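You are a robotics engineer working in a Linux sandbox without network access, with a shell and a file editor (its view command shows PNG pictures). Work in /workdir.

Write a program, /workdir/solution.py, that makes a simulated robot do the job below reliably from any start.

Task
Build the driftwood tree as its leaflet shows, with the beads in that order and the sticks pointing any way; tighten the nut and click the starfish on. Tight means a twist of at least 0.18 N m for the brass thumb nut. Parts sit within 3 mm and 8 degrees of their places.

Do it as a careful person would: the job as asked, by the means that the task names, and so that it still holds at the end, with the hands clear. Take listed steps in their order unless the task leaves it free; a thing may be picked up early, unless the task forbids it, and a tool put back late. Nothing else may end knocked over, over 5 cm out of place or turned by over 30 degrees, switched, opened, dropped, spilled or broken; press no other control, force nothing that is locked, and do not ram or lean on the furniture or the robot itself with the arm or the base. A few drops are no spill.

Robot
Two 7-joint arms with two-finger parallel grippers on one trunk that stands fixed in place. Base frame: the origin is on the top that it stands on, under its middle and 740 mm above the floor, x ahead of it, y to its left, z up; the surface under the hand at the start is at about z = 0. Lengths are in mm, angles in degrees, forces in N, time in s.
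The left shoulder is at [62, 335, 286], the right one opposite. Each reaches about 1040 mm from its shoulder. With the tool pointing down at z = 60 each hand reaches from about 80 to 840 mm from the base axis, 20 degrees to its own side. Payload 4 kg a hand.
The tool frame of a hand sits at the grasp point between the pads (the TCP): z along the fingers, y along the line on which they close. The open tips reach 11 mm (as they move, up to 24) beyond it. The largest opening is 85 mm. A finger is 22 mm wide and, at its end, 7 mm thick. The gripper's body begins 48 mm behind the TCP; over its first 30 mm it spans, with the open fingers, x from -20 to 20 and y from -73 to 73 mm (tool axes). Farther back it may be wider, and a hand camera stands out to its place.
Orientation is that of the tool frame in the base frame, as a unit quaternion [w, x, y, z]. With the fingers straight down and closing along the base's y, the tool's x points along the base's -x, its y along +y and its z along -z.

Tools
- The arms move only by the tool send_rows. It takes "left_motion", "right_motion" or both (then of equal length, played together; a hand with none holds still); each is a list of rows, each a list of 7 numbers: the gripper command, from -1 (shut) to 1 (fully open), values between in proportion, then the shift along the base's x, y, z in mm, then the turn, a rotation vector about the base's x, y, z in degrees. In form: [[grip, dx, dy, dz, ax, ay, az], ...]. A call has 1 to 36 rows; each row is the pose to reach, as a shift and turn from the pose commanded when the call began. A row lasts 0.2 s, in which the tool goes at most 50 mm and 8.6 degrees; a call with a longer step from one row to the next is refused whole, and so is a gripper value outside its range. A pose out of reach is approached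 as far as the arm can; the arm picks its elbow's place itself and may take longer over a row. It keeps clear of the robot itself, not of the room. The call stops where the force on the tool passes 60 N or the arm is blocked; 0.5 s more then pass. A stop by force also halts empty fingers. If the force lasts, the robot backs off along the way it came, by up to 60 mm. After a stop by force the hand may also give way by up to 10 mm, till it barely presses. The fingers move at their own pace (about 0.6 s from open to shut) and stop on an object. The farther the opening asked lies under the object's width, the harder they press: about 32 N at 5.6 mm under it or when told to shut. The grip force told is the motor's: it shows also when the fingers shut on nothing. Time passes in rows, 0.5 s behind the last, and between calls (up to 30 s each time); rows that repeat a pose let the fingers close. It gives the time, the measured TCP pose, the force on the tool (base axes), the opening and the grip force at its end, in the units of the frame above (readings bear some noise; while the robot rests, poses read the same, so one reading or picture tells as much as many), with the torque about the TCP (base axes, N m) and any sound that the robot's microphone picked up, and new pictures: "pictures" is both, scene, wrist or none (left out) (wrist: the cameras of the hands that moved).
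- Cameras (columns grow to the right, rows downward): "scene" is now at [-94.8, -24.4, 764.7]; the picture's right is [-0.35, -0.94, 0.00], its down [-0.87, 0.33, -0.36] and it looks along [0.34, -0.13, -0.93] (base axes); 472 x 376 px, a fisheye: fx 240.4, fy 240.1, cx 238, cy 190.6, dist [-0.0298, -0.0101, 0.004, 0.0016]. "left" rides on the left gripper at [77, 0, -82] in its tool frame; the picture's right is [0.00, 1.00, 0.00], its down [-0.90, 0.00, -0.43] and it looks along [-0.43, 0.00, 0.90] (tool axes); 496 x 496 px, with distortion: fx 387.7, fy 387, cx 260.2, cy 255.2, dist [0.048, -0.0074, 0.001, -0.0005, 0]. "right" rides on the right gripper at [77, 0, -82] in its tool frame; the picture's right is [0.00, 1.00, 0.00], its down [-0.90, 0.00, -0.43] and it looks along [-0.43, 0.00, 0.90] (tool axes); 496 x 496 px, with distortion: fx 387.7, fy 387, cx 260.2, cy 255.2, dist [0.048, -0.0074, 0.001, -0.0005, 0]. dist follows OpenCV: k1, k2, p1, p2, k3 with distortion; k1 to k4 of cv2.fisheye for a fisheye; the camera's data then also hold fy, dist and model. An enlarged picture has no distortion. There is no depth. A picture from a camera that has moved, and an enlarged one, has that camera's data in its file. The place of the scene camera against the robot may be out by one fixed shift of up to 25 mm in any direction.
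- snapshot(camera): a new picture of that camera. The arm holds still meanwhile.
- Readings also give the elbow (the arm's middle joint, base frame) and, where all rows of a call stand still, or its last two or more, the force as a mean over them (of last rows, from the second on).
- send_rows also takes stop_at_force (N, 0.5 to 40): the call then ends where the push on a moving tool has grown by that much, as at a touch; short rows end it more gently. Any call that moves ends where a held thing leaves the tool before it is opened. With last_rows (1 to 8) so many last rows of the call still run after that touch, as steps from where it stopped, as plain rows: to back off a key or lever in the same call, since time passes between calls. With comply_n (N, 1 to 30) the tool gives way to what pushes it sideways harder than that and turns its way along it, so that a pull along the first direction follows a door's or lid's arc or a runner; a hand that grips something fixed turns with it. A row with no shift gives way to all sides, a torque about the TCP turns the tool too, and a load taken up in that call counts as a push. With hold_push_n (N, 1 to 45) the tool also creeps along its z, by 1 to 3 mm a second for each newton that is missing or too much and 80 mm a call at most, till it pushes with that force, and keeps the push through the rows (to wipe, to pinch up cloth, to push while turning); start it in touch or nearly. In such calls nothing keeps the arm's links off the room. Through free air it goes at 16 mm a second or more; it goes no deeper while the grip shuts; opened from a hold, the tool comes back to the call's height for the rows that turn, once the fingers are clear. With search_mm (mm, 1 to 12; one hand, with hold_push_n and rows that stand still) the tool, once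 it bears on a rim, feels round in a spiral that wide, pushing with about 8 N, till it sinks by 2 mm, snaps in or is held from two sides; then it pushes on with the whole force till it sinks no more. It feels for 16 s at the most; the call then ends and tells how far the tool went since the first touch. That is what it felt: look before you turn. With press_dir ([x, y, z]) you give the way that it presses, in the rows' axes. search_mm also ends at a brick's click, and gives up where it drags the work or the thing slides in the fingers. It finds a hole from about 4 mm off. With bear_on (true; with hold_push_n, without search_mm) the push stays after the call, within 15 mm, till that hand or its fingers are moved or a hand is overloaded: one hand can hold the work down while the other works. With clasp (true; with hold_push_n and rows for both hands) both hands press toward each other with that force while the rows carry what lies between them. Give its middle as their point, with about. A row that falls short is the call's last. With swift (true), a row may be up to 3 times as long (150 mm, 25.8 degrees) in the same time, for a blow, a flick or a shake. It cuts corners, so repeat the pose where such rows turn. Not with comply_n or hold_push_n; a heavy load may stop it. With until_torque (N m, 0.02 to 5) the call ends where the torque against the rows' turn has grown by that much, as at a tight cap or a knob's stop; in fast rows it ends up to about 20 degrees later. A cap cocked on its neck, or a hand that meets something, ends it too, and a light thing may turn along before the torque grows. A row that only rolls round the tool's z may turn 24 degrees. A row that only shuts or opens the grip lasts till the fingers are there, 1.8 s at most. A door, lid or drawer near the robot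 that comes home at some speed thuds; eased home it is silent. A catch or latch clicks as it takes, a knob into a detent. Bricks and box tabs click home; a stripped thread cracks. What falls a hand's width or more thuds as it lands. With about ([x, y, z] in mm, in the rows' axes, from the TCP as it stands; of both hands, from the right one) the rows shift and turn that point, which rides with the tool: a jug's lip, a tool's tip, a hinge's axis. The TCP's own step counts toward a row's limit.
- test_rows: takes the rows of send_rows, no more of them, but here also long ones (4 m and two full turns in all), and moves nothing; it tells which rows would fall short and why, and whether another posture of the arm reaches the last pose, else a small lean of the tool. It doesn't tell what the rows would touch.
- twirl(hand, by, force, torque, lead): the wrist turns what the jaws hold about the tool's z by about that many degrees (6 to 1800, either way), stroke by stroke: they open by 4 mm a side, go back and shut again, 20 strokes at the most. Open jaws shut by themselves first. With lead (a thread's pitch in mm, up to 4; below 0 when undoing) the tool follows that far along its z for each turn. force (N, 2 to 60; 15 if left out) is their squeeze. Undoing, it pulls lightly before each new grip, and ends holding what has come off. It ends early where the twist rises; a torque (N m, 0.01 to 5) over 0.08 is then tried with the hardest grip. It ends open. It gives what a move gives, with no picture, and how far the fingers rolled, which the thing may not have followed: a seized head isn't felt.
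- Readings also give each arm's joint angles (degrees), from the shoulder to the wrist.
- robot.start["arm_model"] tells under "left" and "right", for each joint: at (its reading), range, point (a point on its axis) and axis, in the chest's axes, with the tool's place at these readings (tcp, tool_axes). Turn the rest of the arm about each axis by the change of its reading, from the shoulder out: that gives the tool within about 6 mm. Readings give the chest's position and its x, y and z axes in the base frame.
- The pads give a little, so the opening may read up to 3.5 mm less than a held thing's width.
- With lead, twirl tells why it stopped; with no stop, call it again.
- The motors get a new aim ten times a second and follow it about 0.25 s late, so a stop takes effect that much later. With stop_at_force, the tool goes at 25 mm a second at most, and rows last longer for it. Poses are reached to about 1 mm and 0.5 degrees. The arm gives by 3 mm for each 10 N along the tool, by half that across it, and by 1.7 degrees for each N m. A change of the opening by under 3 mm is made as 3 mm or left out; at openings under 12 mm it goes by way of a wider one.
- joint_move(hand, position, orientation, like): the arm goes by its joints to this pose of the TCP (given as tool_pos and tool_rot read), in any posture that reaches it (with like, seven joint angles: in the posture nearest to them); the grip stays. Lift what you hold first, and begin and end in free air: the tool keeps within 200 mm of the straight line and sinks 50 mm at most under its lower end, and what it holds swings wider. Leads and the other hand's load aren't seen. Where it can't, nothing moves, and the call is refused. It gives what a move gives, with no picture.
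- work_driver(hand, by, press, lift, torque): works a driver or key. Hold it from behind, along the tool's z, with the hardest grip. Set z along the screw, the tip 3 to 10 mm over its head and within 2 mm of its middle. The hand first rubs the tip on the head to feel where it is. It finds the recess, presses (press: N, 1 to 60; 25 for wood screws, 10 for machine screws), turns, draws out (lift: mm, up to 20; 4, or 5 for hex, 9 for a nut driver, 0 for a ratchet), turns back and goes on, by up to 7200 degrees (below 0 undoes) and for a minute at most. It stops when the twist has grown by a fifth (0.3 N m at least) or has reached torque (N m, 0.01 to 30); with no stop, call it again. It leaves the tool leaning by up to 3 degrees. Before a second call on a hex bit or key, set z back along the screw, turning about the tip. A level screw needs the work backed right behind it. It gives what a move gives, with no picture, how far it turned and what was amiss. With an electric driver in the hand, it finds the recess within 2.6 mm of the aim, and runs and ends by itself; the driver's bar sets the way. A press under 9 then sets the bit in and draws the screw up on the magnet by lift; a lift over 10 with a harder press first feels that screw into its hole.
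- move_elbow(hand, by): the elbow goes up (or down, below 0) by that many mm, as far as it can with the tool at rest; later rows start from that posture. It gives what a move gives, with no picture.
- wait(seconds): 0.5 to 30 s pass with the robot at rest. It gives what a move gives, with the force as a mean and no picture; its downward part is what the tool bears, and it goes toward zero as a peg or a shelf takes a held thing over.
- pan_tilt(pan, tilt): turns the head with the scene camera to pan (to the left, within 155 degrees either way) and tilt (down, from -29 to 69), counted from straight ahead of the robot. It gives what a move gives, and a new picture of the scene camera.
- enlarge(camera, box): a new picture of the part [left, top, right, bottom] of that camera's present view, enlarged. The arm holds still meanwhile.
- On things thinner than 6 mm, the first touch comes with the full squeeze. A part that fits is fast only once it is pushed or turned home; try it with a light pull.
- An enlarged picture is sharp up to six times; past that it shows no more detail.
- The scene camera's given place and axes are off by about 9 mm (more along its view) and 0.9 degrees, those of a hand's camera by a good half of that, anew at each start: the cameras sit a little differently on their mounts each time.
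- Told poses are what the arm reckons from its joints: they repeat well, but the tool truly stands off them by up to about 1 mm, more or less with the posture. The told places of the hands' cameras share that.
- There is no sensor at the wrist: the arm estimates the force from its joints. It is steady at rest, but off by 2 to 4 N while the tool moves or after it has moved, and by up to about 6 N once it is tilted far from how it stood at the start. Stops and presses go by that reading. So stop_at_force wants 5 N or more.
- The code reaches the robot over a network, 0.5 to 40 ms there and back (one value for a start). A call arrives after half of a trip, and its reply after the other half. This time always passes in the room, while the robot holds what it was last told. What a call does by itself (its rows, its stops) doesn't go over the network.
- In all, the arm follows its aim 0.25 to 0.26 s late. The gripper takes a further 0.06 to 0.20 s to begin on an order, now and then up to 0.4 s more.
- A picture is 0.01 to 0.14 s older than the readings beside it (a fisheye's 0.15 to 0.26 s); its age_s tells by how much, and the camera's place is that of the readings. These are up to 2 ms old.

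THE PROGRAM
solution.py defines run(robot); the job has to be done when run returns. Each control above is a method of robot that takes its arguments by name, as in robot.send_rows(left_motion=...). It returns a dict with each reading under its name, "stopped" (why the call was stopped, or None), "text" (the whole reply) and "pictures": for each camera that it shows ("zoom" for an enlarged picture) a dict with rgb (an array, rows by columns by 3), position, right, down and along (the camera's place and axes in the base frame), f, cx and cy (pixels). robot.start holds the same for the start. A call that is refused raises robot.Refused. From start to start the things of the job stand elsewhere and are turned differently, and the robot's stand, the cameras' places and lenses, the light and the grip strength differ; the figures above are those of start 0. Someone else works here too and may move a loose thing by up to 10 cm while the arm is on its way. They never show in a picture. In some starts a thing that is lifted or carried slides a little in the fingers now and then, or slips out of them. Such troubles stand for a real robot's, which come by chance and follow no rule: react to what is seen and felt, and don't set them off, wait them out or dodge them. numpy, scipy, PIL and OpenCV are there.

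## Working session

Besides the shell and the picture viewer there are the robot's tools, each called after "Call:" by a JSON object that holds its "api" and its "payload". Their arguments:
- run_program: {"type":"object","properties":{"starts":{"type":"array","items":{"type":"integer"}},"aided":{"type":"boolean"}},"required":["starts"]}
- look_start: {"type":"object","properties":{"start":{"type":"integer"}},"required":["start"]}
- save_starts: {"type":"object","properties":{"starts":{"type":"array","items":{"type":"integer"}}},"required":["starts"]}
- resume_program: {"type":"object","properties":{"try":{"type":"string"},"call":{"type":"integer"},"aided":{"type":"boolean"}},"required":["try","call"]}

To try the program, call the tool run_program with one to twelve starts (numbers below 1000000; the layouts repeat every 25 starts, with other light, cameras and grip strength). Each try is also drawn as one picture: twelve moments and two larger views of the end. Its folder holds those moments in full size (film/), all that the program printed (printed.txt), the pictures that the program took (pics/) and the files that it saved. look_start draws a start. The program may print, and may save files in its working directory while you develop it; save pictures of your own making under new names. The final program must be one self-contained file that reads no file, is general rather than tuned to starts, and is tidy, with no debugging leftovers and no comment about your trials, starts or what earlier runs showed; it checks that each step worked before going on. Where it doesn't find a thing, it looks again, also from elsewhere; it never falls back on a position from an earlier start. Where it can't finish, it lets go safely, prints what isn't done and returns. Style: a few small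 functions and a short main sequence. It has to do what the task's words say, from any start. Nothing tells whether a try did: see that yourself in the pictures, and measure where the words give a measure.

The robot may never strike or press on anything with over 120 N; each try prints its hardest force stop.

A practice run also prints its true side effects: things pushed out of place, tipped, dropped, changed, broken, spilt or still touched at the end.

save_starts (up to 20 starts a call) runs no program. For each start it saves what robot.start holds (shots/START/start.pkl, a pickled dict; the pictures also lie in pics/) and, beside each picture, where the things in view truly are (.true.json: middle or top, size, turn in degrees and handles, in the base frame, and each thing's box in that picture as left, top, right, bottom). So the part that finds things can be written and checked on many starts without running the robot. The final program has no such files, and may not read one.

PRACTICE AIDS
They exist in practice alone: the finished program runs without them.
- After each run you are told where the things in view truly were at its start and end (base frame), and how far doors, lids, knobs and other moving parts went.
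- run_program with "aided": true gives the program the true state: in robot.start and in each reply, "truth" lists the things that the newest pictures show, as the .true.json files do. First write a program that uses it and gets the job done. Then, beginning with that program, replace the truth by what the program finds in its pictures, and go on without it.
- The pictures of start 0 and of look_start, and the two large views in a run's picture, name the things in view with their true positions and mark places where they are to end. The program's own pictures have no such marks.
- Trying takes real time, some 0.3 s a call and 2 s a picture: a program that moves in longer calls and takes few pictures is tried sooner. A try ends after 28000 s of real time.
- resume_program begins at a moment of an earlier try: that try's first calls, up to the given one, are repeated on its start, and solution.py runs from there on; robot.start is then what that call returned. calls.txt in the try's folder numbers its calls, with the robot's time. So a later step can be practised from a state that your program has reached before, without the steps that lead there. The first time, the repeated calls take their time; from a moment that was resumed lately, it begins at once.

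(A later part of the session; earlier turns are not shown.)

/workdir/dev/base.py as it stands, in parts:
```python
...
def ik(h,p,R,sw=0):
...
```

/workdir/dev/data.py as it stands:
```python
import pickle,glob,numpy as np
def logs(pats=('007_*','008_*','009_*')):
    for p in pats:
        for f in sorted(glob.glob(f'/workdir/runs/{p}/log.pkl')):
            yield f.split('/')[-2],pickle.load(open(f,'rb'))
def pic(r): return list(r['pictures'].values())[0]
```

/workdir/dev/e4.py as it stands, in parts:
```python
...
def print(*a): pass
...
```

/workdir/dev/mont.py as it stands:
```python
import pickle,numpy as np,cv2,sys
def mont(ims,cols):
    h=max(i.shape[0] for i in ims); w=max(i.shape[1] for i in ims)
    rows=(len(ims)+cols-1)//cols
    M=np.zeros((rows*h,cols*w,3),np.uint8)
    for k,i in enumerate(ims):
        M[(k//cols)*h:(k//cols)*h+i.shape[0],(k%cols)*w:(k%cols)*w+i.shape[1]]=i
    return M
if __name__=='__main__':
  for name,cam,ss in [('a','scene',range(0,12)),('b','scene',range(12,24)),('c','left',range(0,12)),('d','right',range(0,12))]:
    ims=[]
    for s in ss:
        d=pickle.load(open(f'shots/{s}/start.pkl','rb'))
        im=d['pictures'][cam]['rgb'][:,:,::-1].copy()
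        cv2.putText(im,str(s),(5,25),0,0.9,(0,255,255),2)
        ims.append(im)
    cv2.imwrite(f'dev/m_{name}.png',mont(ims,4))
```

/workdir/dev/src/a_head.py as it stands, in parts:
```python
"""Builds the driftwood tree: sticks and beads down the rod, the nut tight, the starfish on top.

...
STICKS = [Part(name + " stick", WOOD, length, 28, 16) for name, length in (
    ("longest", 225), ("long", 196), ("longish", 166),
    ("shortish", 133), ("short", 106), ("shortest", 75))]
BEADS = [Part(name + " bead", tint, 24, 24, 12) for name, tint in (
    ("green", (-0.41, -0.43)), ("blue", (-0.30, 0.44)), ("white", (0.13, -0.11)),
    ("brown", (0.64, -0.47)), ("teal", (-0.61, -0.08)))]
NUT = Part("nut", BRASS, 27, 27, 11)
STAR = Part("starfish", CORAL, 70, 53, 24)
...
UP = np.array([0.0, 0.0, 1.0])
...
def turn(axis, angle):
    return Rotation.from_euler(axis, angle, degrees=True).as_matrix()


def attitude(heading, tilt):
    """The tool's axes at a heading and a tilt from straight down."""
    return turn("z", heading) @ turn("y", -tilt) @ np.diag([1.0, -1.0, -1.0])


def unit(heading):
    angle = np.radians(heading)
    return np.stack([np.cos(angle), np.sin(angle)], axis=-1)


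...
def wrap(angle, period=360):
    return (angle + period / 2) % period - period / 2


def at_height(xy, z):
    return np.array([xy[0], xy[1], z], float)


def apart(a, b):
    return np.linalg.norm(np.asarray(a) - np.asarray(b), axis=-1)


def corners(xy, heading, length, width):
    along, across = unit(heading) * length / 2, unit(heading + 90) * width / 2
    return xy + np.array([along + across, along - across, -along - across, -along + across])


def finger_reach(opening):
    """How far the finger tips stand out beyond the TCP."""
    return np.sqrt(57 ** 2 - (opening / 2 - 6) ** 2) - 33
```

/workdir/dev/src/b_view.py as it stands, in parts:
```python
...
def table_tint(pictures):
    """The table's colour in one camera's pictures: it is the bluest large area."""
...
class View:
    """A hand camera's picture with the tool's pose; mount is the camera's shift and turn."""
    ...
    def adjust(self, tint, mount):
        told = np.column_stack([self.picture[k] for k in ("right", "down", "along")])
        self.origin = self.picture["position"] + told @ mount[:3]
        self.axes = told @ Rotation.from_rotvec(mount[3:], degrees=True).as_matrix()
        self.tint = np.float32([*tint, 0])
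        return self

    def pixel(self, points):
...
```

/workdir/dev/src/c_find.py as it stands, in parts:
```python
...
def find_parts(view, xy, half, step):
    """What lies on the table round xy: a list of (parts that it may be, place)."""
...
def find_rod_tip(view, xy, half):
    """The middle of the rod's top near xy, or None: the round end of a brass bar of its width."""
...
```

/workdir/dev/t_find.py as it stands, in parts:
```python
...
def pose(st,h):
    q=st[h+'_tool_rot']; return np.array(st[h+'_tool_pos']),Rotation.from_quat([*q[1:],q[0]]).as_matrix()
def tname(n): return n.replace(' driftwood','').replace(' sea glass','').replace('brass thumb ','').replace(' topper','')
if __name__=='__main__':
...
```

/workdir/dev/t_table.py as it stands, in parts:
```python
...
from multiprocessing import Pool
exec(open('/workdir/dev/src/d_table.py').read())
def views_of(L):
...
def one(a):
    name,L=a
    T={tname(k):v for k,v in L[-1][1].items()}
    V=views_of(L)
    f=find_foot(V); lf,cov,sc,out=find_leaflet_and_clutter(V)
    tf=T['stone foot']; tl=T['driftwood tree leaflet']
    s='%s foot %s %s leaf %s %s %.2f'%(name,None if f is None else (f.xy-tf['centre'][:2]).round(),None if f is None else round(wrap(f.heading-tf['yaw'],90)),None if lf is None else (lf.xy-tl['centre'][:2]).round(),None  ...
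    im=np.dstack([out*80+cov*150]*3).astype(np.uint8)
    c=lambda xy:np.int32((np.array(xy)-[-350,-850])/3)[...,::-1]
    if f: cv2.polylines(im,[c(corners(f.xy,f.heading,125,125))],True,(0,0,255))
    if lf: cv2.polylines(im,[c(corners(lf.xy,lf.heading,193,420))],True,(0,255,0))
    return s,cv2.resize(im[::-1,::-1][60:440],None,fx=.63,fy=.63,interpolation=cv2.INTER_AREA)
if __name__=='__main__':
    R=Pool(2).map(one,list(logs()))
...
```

```bash
cd /workdir && python3 - <<'E'
s=open('dev/src/a_head.py').read()
s=s.replace('''    return Rotation.from_euler(axis, angle, degrees=True).as_matrix()
''','''    """The rotation matrix about a base axis, or a stack of them."""
    return Rotation.from_rotvec(np.multiply.outer(angle, np.eye(3)["xyz".index(axis)]), degrees=True).as_matrix()
''')
open('dev/src/a_head.py','w').write(s)
E
cat > dev/src/e_plan.py <<'E'


# ---------------------------------------------------------------- planning

SHOULDER, UPPER_ARM, FOREARM, HAND_LENGTH = np.array([62.0, 335.0, 286.0]), 421, 314, 310
JOINT_SIGNS = {1: np.array([-1, 1, 1, 1, 1, 1, 1]), -1: np.array([1, 1, -1, 1, -1, 1, -1])}
JOINT_LIMITS = np.array([175, 126, 175, 145, 175, 117, 175])
SWIVELS, FLIPS = np.mgrid[-75:76:15, 0:2].reshape(2, -1)
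TRAVEL = 360     # height of the TCP on the way from one place to another
THREAD_TILT = 50  # so the rod passes the camera, which then looks down through a held part's hole
MAP_CORNER, MAP_STEP, MAP_CELLS = np.array([-350.0, -850.0]), 3, 501
Stance = namedtuple("Stance", "cost hand heading tilt position joints")


def normalise(vectors):
    return vectors / np.linalg.norm(vectors, axis=-1, keepdims=True)


def ball_joint(rotation, flip):
    """The three angles of a shoulder or wrist that give a rotation, in either of two ways."""
    first = np.degrees(np.arctan2(rotation[..., 1, 2], rotation[..., 0, 2]))
    bend = np.degrees(np.arccos(np.clip(rotation[..., 2, 2], -1, 1)))
    last = np.degrees(np.arctan2(rotation[..., 2, 1], -rotation[..., 2, 0]))
    flip = abs(last) > 90 if flip is None else flip
    return wrap(first + 180 * flip), bend * (1 - 2 * flip), wrap(last + 180 * flip)


def solve_arm(side, wrist, axes):
    """Joint angles and elbow for wrist places and tool axes, along a new axis of all postures."""
    shoulder = SHOULDER * [1, side, 1]
    reach = wrist[..., None, :] - shoulder
    span, way = np.linalg.norm(reach, axis=-1, keepdims=True), normalise(reach)
    high, swivel = normalise(UP - way[..., 2:] * way), np.radians(SWIVELS)[:, None]
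    out = high * np.cos(swivel) + np.cross(way, high) * np.sin(swivel)
    ahead = np.clip((UPPER_ARM ** 2 - FOREARM ** 2 + span ** 2) / (2 * span * UPPER_ARM), -1, 1)
    upper, hinge = way * ahead + out * np.sqrt(1 - ahead ** 2), np.cross(out, way)
    fore = normalise(reach - UPPER_ARM * upper)
    upper_axes, fore_axes = (np.stack([np.cross(hinge, link), hinge, link], axis=-1) for link in (upper, fore))
    bend = np.degrees(np.arccos(np.clip((upper * fore).sum(axis=-1), -1, 1)))
    in_wrist = np.swapaxes(fore_axes, -1, -2) @ axes[..., None, :, :] * [-1, -1, 1]
    joints = np.stack([*ball_joint(upper_axes, None), bend, *ball_joint(in_wrist, FLIPS)], axis=-1)
    return joints * JOINT_SIGNS[side], shoulder + UPPER_ARM * upper


def joint_margin(joints):
    """Degrees to spare before a limit, a straight elbow or a straight wrist."""
    spare = (JOINT_LIMITS - abs(joints)).min(axis=-1)
    return np.minimum.reduce([spare, joints[..., 3] - 15, abs(joints[..., 5]) - 12, abs(joints[..., 1])])


def hand_spheres(opening):
    """The hand as spheres in the tool frame: rows of x, y, z and radius."""
    half, tip = opening / 2, finger_reach(opening)
    left = np.array([[6, half + 4, tip - 5, 5], [-6, half + 4, tip - 5, 5], [4, half + 6, tip - 20, 8],
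                     [-4, half + 6, tip - 20, 8], [0, half + 10, -16, 13], [0, 0.4 * half + 32, -52, 23],
                     [0, 22, -75, 25], [-40, 3, -95, 21], [82, 18, -97, 24], [45, 12, -150, 42]])
    middle = [[0, 0, -105, 42]] + [[0, 0, z, 49] for z in (-160, -210, -260, -310)]
    return np.vstack([left, left * [1, -1, 1, 1], middle])


class Block:
    """Something in the way: an outline or a mask of the map's cells, up to a height."""

    def __init__(self, shape, top):
        if shape.dtype != bool:
            cells = np.int32(np.rint((shape - MAP_CORNER) / MAP_STEP)[:, ::-1])
            shape = cv2.fillConvexPoly(np.zeros((MAP_CELLS, MAP_CELLS), np.uint8), cells, 1) > 0
        self.top, self.distance = top, MAP_STEP * cv2.distanceTransform(np.uint8(~shape), cv2.DIST_L2, 5)


def clearance(blocks, centres, radii):
    """The least gap between the blocks and spheres listed along the last axis."""
    cells = np.clip(np.rint((centres[..., :2] - MAP_CORNER) / MAP_STEP).astype(int), 0, MAP_CELLS - 1)
    gaps = [np.hypot(b.distance[cells[..., 0], cells[..., 1]], np.maximum(centres[..., 2] - b.top, 0)) for b in blocks]
    return (np.min(gaps, axis=0) - radii).min(axis=-1)


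def penalty(spare, scale):
    return np.where(spare > 0, np.exp(-np.maximum(spare, 0) / scale), np.inf)


def grasp_point(part, tilt):
    """Where the middle of a held part's underside is in the tool frame; the fingers just clear the table."""
    off_middle = 11 * np.clip(tilt / THREAD_TILT, -1, 1)
    lift = 1.2 + (11 - abs(off_middle)) * abs(np.sin(np.radians(tilt)))
    return np.array([-off_middle, 0, finger_reach(part.width - 2)]) - lift * (UP @ attitude(0, tilt))


def find_stance(hand, blocks, target, headings, tilt, point=np.zeros(3), opening=85, bias=0):
    """The easiest posture in which a point of the tool goes straight from travel height to a target."""
    headings = np.asarray(headings, float)
    axes = attitude(headings, tilt)
    position = target - axes @ point
    column = np.linspace(position, np.maximum(position, [-np.inf, -np.inf, TRAVEL]), 5)
    wrist = column - HAND_LENGTH * axes[..., 2]
    joints, elbow = solve_arm(hand.side, wrist, axes)
    spheres, shoulder = hand_spheres(opening), SHOULDER * [1, hand.side, 1]
    hand_gap = clearance(blocks, position[:, None] + spheres[:, :3] @ np.swapaxes(axes, 1, 2), spheres[:, 3])
    arm = [elbow[0] + (end - elbow[0]) * share for end, shares in ((wrist[0, :, None], (0, 0.25, 0.5, 0.75)),
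                                                                   (shoulder, (0.2, 0.4))) for share in shares]
    steadiness = 50 - abs(np.diff(joints, axis=0)).max(axis=(0, -1))
    cost = (penalty(joint_margin(joints).min(axis=0), 12) + penalty(steadiness, 12)
            + penalty(clearance(blocks, np.stack(arm, axis=-2), 55), 30)
            + (2 * penalty(hand_gap, 8) + 0.3 * penalty(hand_gap, 30) + bias)[:, None]
            + abs(joints[-1] - hand.joints).max(axis=-1) / 600 + (SWIVELS / 150) ** 2)
    best, posture = np.unravel_index(np.argmin(cost), cost.shape)
    return Stance(cost[best, posture], hand, headings[best], tilt, position[best], joints[-1, best, posture])
E
cat > dev/t_plan.py <<'E'
import sys,glob,json,pickle,time; sys.path.insert(0,'/workdir/dev')
exec(''.join(open(f).read() for f in sorted(glob.glob('/workdir/dev/src/[abcde]_*.py'))))
def tname(n): return n.replace(' driftwood','').replace(' sea glass','').replace('brass thumb ','').replace(' topper','')
def truth(n):
    T={}
    for k in (n,n+25,n+50):
      for f in glob.glob(f'/workdir/shots/{n}/pics/*.true.json'):
        for x in json.load(open(f))['things']: T[tname(x['name'])+(str(x['centre']) if 'palm' in x['name'] else '')]=x
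    for f in glob.glob(f'/workdir/runs/00[89]_start{100+n}/log.pkl'):
        for k,x in pickle.load(open(f,'rb'))[-1][1].items(): T.setdefault(tname(k),x)
    return T
class H:
    def __init__(s,side): s.side=side; s.name='L' if side>0 else 'R'; s.joints=solve_arm(side,np.array([300,side*400,700.]),attitude(0,25))[0][10]
def disc(xy,r): return np.asarray(xy)+r*unit(np.arange(0,360,15))
if __name__=='__main__':
  import base
  j,e=solve_arm(-1,np.array([400,-100,100.])-310*attitude(30,50)[:,2],attitude(30,50)); print(j[14].round(1),SWIVELS[14],base.ik('right',np.array([400,-100,100.]),attitude(30,50),SWIVELS[14])[0].round(1))
  hands=[H(1),H(-1)]
  ORDER=[p for pair in zip(STICKS,BEADS+[NUT]) for p in pair]
  for n in range(25):
    T=truth(n); xy=lambda k:np.array(T[k]['centre'][:2]); t0=time.time()
    fixed=[Block(disc((-10,0),55),900),Block(disc((62,335),50),340),Block(disc((62,-335),50),340)]
    lf='driftwood tree leaflet'
    fixed+=[Block(corners(xy(lf),T[lf]['yaw'],420,193*(1-k/8)),265*(k+1)/8) for k in range(8)]
    fixed+=[Block(corners(xy(k),0,T[k]['size'][0],T[k]['size'][1]),90) for k in T if 'palm' in k]
    rod=xy('stone foot')
    tree=[Block(corners(rod,T['stone foot']['yaw'],125,125),28),Block(disc(rod,14),227)]
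    loose={p:Block(corners(xy(p.name),T[p.name]['yaw'],p.length,p.width),p.height) for p in ORDER+[STAR] if p.name in T}
    out=[];z=44
    for p in ORDER:
        if p not in loose: out.append('   ?   '); z+=p.height; continue
        del loose[p]; tilt=0 if p is NUT else 50; best=[]
        for h in hands:
            other=[Block(disc((62,-h.side*335),70),800)]
            hs=T[p.name]['yaw']+np.array([0,180]) if p in STICKS else np.arange(0,360,15)
            a=find_stance(h,fixed+other+tree+list(loose.values()),at_height(xy(p.name),0),hs,tilt,grasp_point(p,tilt),p.width+14)
            hs=np.arange(0,360,15); bias=0
            if p in STICKS:
                pts=np.zeros((24,11,3)); pts[...,:2]=rod+unit(hs)[:,None]*np.linspace(-p.length/2+10,p.length/2-10,11)[:,None]
                bias=2*np.exp(-clearance(fixed+list(loose.values()),pts,15)/25)+penalty(clearance(fixed,pts+[0,0,z],18),10)
            b=find_stance(h,fixed+other,at_height(rod,z),hs,tilt,grasp_point(p,tilt),p.width+14,bias)
            best.append((a.cost+b.cost,a,b))
        c,a,b=min(best,key=lambda t:t[0])
        out.append('%s%.1f/%.1f'%(a.hand.name,a.cost,b.cost) if c<99 else '**'+''.join('px'[int(t[1].cost>99)]+'tx'[int(t[2].cost>99)] for t in best)+'**')
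        z+=p.height
        if p in STICKS and c<99: tree.append(Block(corners(rod,b.heading,p.length,p.width),z))
    print('%2d'%n,' '.join(out))
E
cd dev && time python3 -W ignore t_plan.py
```

```text
[  15.3   50.4  -40.3  157.7  150.9   79.7 -157.8] 30 [  15.3   50.4  -40.3  157.7  150.9   79.7 -157.8]
 0 L0.7/0.7 R0.4/0.3 L1.5/0.4 R0.6/0.3 **xtxt** L0.4/0.3 L0.4/0.3 R0.4/0.3 R0.6/0.3 L0.6/0.3 L1.3/0.3 L0.5/0.3
 1 L0.5/1.1 R0.9/0.3 L1.5/0.9 R0.4/0.3 R1.1/0.7 R0.3/0.3 L0.6/0.5 L0.3/0.4 **xtxt**    ?    L0.7/0.4 R0.9/0.4
 2 **xtxt** R1.1/0.3 R0.5/0.4 R0.5/0.3 **xtxt** R0.7/0.3 **xtxt** R0.3/0.3 L0.8/0.3 R0.4/0.3 **xtxt** R0.4/0.4
 3 L0.6/0.7 L0.8/0.3 R1.4/0.5 R0.3/0.3 R0.5/0.5 L0.5/0.3 **xtxt** R0.7/0.3 **xtxt** L1.0/0.3 **xtxt** L0.5/0.3
 4 R0.4/0.8 L1.0/0.4 L1.3/0.8 R0.7/0.3 **xtxt** R1.9/0.3 R0.9/0.4 L0.4/0.3 L0.5/0.4 L0.9/0.3 **xtxt** L0.8/0.3
 5 L0.8/1.0 L1.1/0.3 **xtxt** L1.0/0.3 R1.0/0.9 R0.4/0.3 R0.6/0.7 R0.8/0.3 R1.0/0.6 L0.4/0.3 R1.3/0.5 L1.4/0.3
 6 R0.5/0.9 R0.6/0.4 R1.3/0.8 L0.6/0.3 **xtxt** L0.6/0.3 L1.0/0.4 R0.3/0.3 R1.9/0.5 R0.4/0.3 R0.6/0.5 L1.1/0.3
 7 L0.5/1.1 R0.4/0.3 R1.6/0.5 R0.5/0.3 L1.4/0.5 L0.6/0.3 **xtxt** L0.5/0.3 **xtxt** R2.6/0.3 L3.7/0.3 R0.7/0.3
 8 R0.4/0.7 L0.6/0.3 R2.1/0.6 L0.5/0.3 **xtxt** L0.8/0.3 R1.5/0.5 L0.3/0.3 L1.1/0.4 L1.5/0.3 L0.4/0.3 **xtxt**
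 9 L0.4/1.0 R0.5/0.3 L1.1/0.9 R0.5/0.3 L0.6/0.7 L0.7/0.3 R0.9/0.6 R1.0/0.3 **xtxt** L0.8/0.3 R1.2/0.4 L1.0/0.3
10 L0.3/1.3 R0.7/0.4 R0.5/1.1 R1.1/0.4 L1.6/0.7 R0.6/0.4    ?    R0.3/0.4 L1.0/0.4 R1.1/0.4 R0.6/0.4 R0.9/0.4
11 R2.2/0.6 L0.5/0.3 R0.7/0.5 R0.6/0.4 R0.8/0.4 L0.6/0.3 **xtxt** R0.4/0.4 L0.5/0.3 L0.3/0.3 **xtxt** L0.4/0.3
12 L0.4/2.2 R0.4/0.6 **xtxt** R0.6/0.6 L1.2/1.3 R0.4/0.6 L1.7/0.9 R1.1/0.6 **xtxt** R0.3/0.6 L0.6/0.5 R0.6/0.6
13 **xtxt** L0.5/0.3 L1.3/0.4 L0.5/0.3 L0.3/0.4 L0.3/0.3 R0.5/0.4 R0.3/0.3 L1.0/0.3 R0.4/0.3 **xtxt** L0.7/0.4
14 R0.8/0.8 L1.0/0.4 R0.9/0.7 L0.5/0.3 R1.6/0.6 R1.0/0.3 R1.1/0.5 L0.4/0.3 L1.4/0.3 L0.3/0.3 R0.4/0.3 L0.4/0.3
15 R0.8/1.3 L1.1/0.3 L1.4/0.7 R0.8/0.3 **xtxt** R2.1/0.3 **xtxt** L0.7/0.3 L2.5/0.5 R0.4/0.3 R1.0/0.4 R0.3/0.3
16 R0.8/1.2 R0.7/0.6 **xtxt** L0.6/0.3 L1.3/0.7 L0.4/0.3 **xtxt** R0.3/0.6 L0.6/0.7 L0.3/0.3 L0.8/0.5 R0.6/0.7
17 L0.6/0.6 L0.8/0.4 R0.5/0.6 R0.6/0.3 L1.6/0.5    ?    L0.5/0.5    ?    L0.4/0.4 R0.8/0.3 **xtxt** **xxxt**
18 R0.9/0.8 L0.6/0.4 L0.6/0.5 L0.6/0.3 R1.2/0.4 L0.4/0.3 R1.3/0.4 R0.3/0.3 L0.6/0.4 R3.0/0.3 L0.9/0.3 L0.5/0.2
19 R0.5/0.7 R0.5/0.3 R1.6/0.5 R0.5/0.3 L1.4/0.5 R0.7/0.3 R1.0/0.4 R0.4/0.3 R0.7/0.4 R0.5/0.3 L0.7/0.3 L0.5/0.3
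20 R1.0/1.0 R0.6/0.3 R0.9/0.8 L0.7/0.4 **xtxt** R0.4/0.3 **xtxt** R0.6/0.3 L0.7/0.3 R0.9/0.3 R0.4/0.3 L0.6/0.3
21 L0.7/0.6 R0.5/0.3 R0.8/1.0 R0.6/0.3 **xtxt** R0.7/0.3 R1.3/0.4 R0.7/0.3 **xtxt** R0.3/0.3 R0.5/0.3 L0.5/0.3
22 L0.7/1.2 R1.9/0.4 L1.9/0.8 R0.5/0.4 R1.3/1.2 R0.6/0.3 **xtxt** L1.3/0.3 **xtxt** R0.3/0.3 L0.8/0.4 L1.5/0.4
23 R0.4/0.5 L0.7/0.4 L0.4/0.6 L0.6/0.4 R0.8/0.4 R0.5/0.3 R1.9/0.4 L0.4/0.4 R0.9/0.3 R0.4/0.3 **xtxt** L0.4/0.4
24 L1.1/1.4 R1.0/0.4 **xtxt** R0.3/0.3 R2.9/0.6 R0.4/0.3 **xtxt** L0.3/0.3 L0.8/0.3 R0.5/0.3 L1.6/0.3 L0.5/0.3
real	0m4.806s
user	0m4.489s
sys	0m0.410s
```

```bash
cd /workdir && cat > dev/t_cal.py <<'E'
from t_find import *
from mont import mont
def fit_mount(sights):
    def errors(guess):
        tip=at_height(guess[6:],ROD_TOP-1)
        miss=[(v.adjust(v.tint[:2],guess[:6]).pixel(tip)-px)*apart(tip,v.origin)/v.picture['f'] for v,px,_ in sights]
        return np.concatenate([np.ravel(miss)/0.3,guess[:6]/[4,4,4,.5,.5,.5]])
    f=least_squares(errors,np.r_[np.zeros(6),sights[-1][2]],loss='soft_l1')
    return f.x[:6],f.x[6:],f.fun[:-6]*0.3
ims=[]
for name,L in logs():
    T={tname(k):v for k,v in L[-1][1].items()}
    s=name
    for h in('left','right'):
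        S=[(r,st) for t,r,st in L if t=='survey' and h in r['pictures']]
        tint=table_tint([pic(r) for r,_ in S])
        C=[(L[i+1][1],L[i][2],L[i][1]) for i in range(len(L)-1) if L[i][0]=='cal' and h in L[i][1]['pictures']]
        sights=[];miss=0
        for r,st,full in C:
            v=View(pic(r),pose(st,h),85,tint)
            xy=find_rod_tip(v,np.array(T['stone foot']['centre'][:2]),16)
            if xy is None: miss+=1; continue
            px=v.pixel(at_height(xy,ROD_TOP-1)); sights.append((v,px,xy))
            if h=='left' and len(ims)<60 and len(sights) in(1,2,3):
                im=pic(r)['rgb'][...,::-1].copy(); cv2.drawMarker(im,tuple(map(int,px)),(0,0,255),0,12); ims.append(cv2.getRectSubPix(im,(150,150),tuple(map(float,px))))
        if len(sights)<3: s+=' few'; continue
        m,xy,res=fit_mount(sights)
        E=[]
        for r,st in S:
            v=View(pic(r),pose(st,h),85,tint,m)
            E+=[apart(pl.xy,T[p[0].name]['centre'][:2]) for p,pl in find_parts(v,v.origin[:2],300,1.25) if len(p)==1 and p[0] in BEADS+[NUT]]
        s+=' | miss %d res %.2f tip %s far %.1f'%(miss,abs(res).max(),(xy-T['stone foot']['centre'][:2]).round(1),np.median(E) if E else -1)
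    print(s)
cv2.imwrite('/workdir/dev/m.png',mont(ims,12))
E
cd dev && time python3 -W ignore t_cal.py
```

```text
007_start1 | miss 0 res 0.22 tip [0.3 0.2] far 2.2 | miss 0 res 0.16 tip [ 0.4 -0.8] far 1.4
008_start100 | miss 0 res 0.56 tip [0.2 0.5] far 2.7 | miss 0 res 0.20 tip [ 0.7 -0.3] far 2.8
008_start102 | miss 0 res 0.14 tip [ 0.  -0.5] far 1.6 | miss 0 res 0.20 tip [ 0.  -0.5] far 2.3
008_start103 | miss 0 res 0.11 tip [0.5 0.5] far 3.9 | miss 0 res 0.20 tip [ 0.2 -0.1] far 2.7
008_start104 | miss 0 res 0.32 tip [0.1 0.6] far 3.3 | miss 0 res 0.28 tip [1.  0.3] far 4.4
008_start105 | miss 0 res 0.17 tip [ 0.2 -0.3] far 2.2 | miss 0 res 0.17 tip [1.4 0.4] far 3.3
008_start106 | miss 0 res 0.21 tip [0.9 0. ] far 2.4 | miss 0 res 0.17 tip [ 1.  -0.5] far 3.8
008_start107 | miss 0 res 0.23 tip [-0.3  0.4] far 1.6 | miss 0 res 0.37 tip [-0.9  1.4] far 4.8
008_start108 | miss 0 res 0.14 tip [0.7 0.3] far 3.9 | miss 0 res 0.10 tip [0.2 1.9] far 2.1
008_start109 | miss 0 res 0.20 tip [-0.4 -0.4] far 2.4 | miss 0 res 0.20 tip [-0.9 -0.8] far 1.2
008_start111 | miss 0 res 0.17 tip [0.2 0.8] far 4.6 | miss 0 res 0.21 tip [-0.1 -0. ] far 3.0
009_start113 few few
009_start114 | miss 0 res 0.19 tip [ 0.3 -0.1] far 2.4 | miss 0 res 0.08 tip [ 0.4 -0.2] far 3.6
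009_start115 few few
009_start116 | miss 0 res 0.33 tip [-0.2  0.3] far 1.1 | miss 0 res 0.22 tip [-0.6  0.9] far 3.3
009_start118 | miss 0 res 0.30 tip [-0.5 -0.7] far 1.9 | miss 0 res 0.29 tip [-2.  -0.8] far 2.1
009_start119 | miss 0 res 0.12 tip [ 0.5 -0.2] far 3.6 | miss 0 res 0.15 tip [ 1.4 -0.4] far 4.0
009_start120 | miss 0 res 0.22 tip [-0.7  0.6] far 1.6 | miss 0 res 0.15 tip [0.  0.7] far 3.0
009_start121 | miss 0 res 0.13 tip [-1.   0.3] far 1.6 | miss 0 res 0.16 tip [-1.2  0.1] far 1.2
009_start122 | miss 0 res 0.28 tip [-0.2  0.3] far 2.4 | miss 0 res 0.19 tip [-1.2  1.3] far 3.3
009_start123 | miss 0 res 0.14 tip [ 0.2 -0.1] far 3.4 | miss 0 res 0.15 tip [ 0.6 -0.7] far 1.3
009_start124 | miss 0 res 0.27 tip [ 0.1 -0. ] far 2.6 | miss 0 res 0.11 tip [-0.9 -0.1] far 2.2
real	0m32.869s
user	0m32.492s
sys	0m0.712s
```

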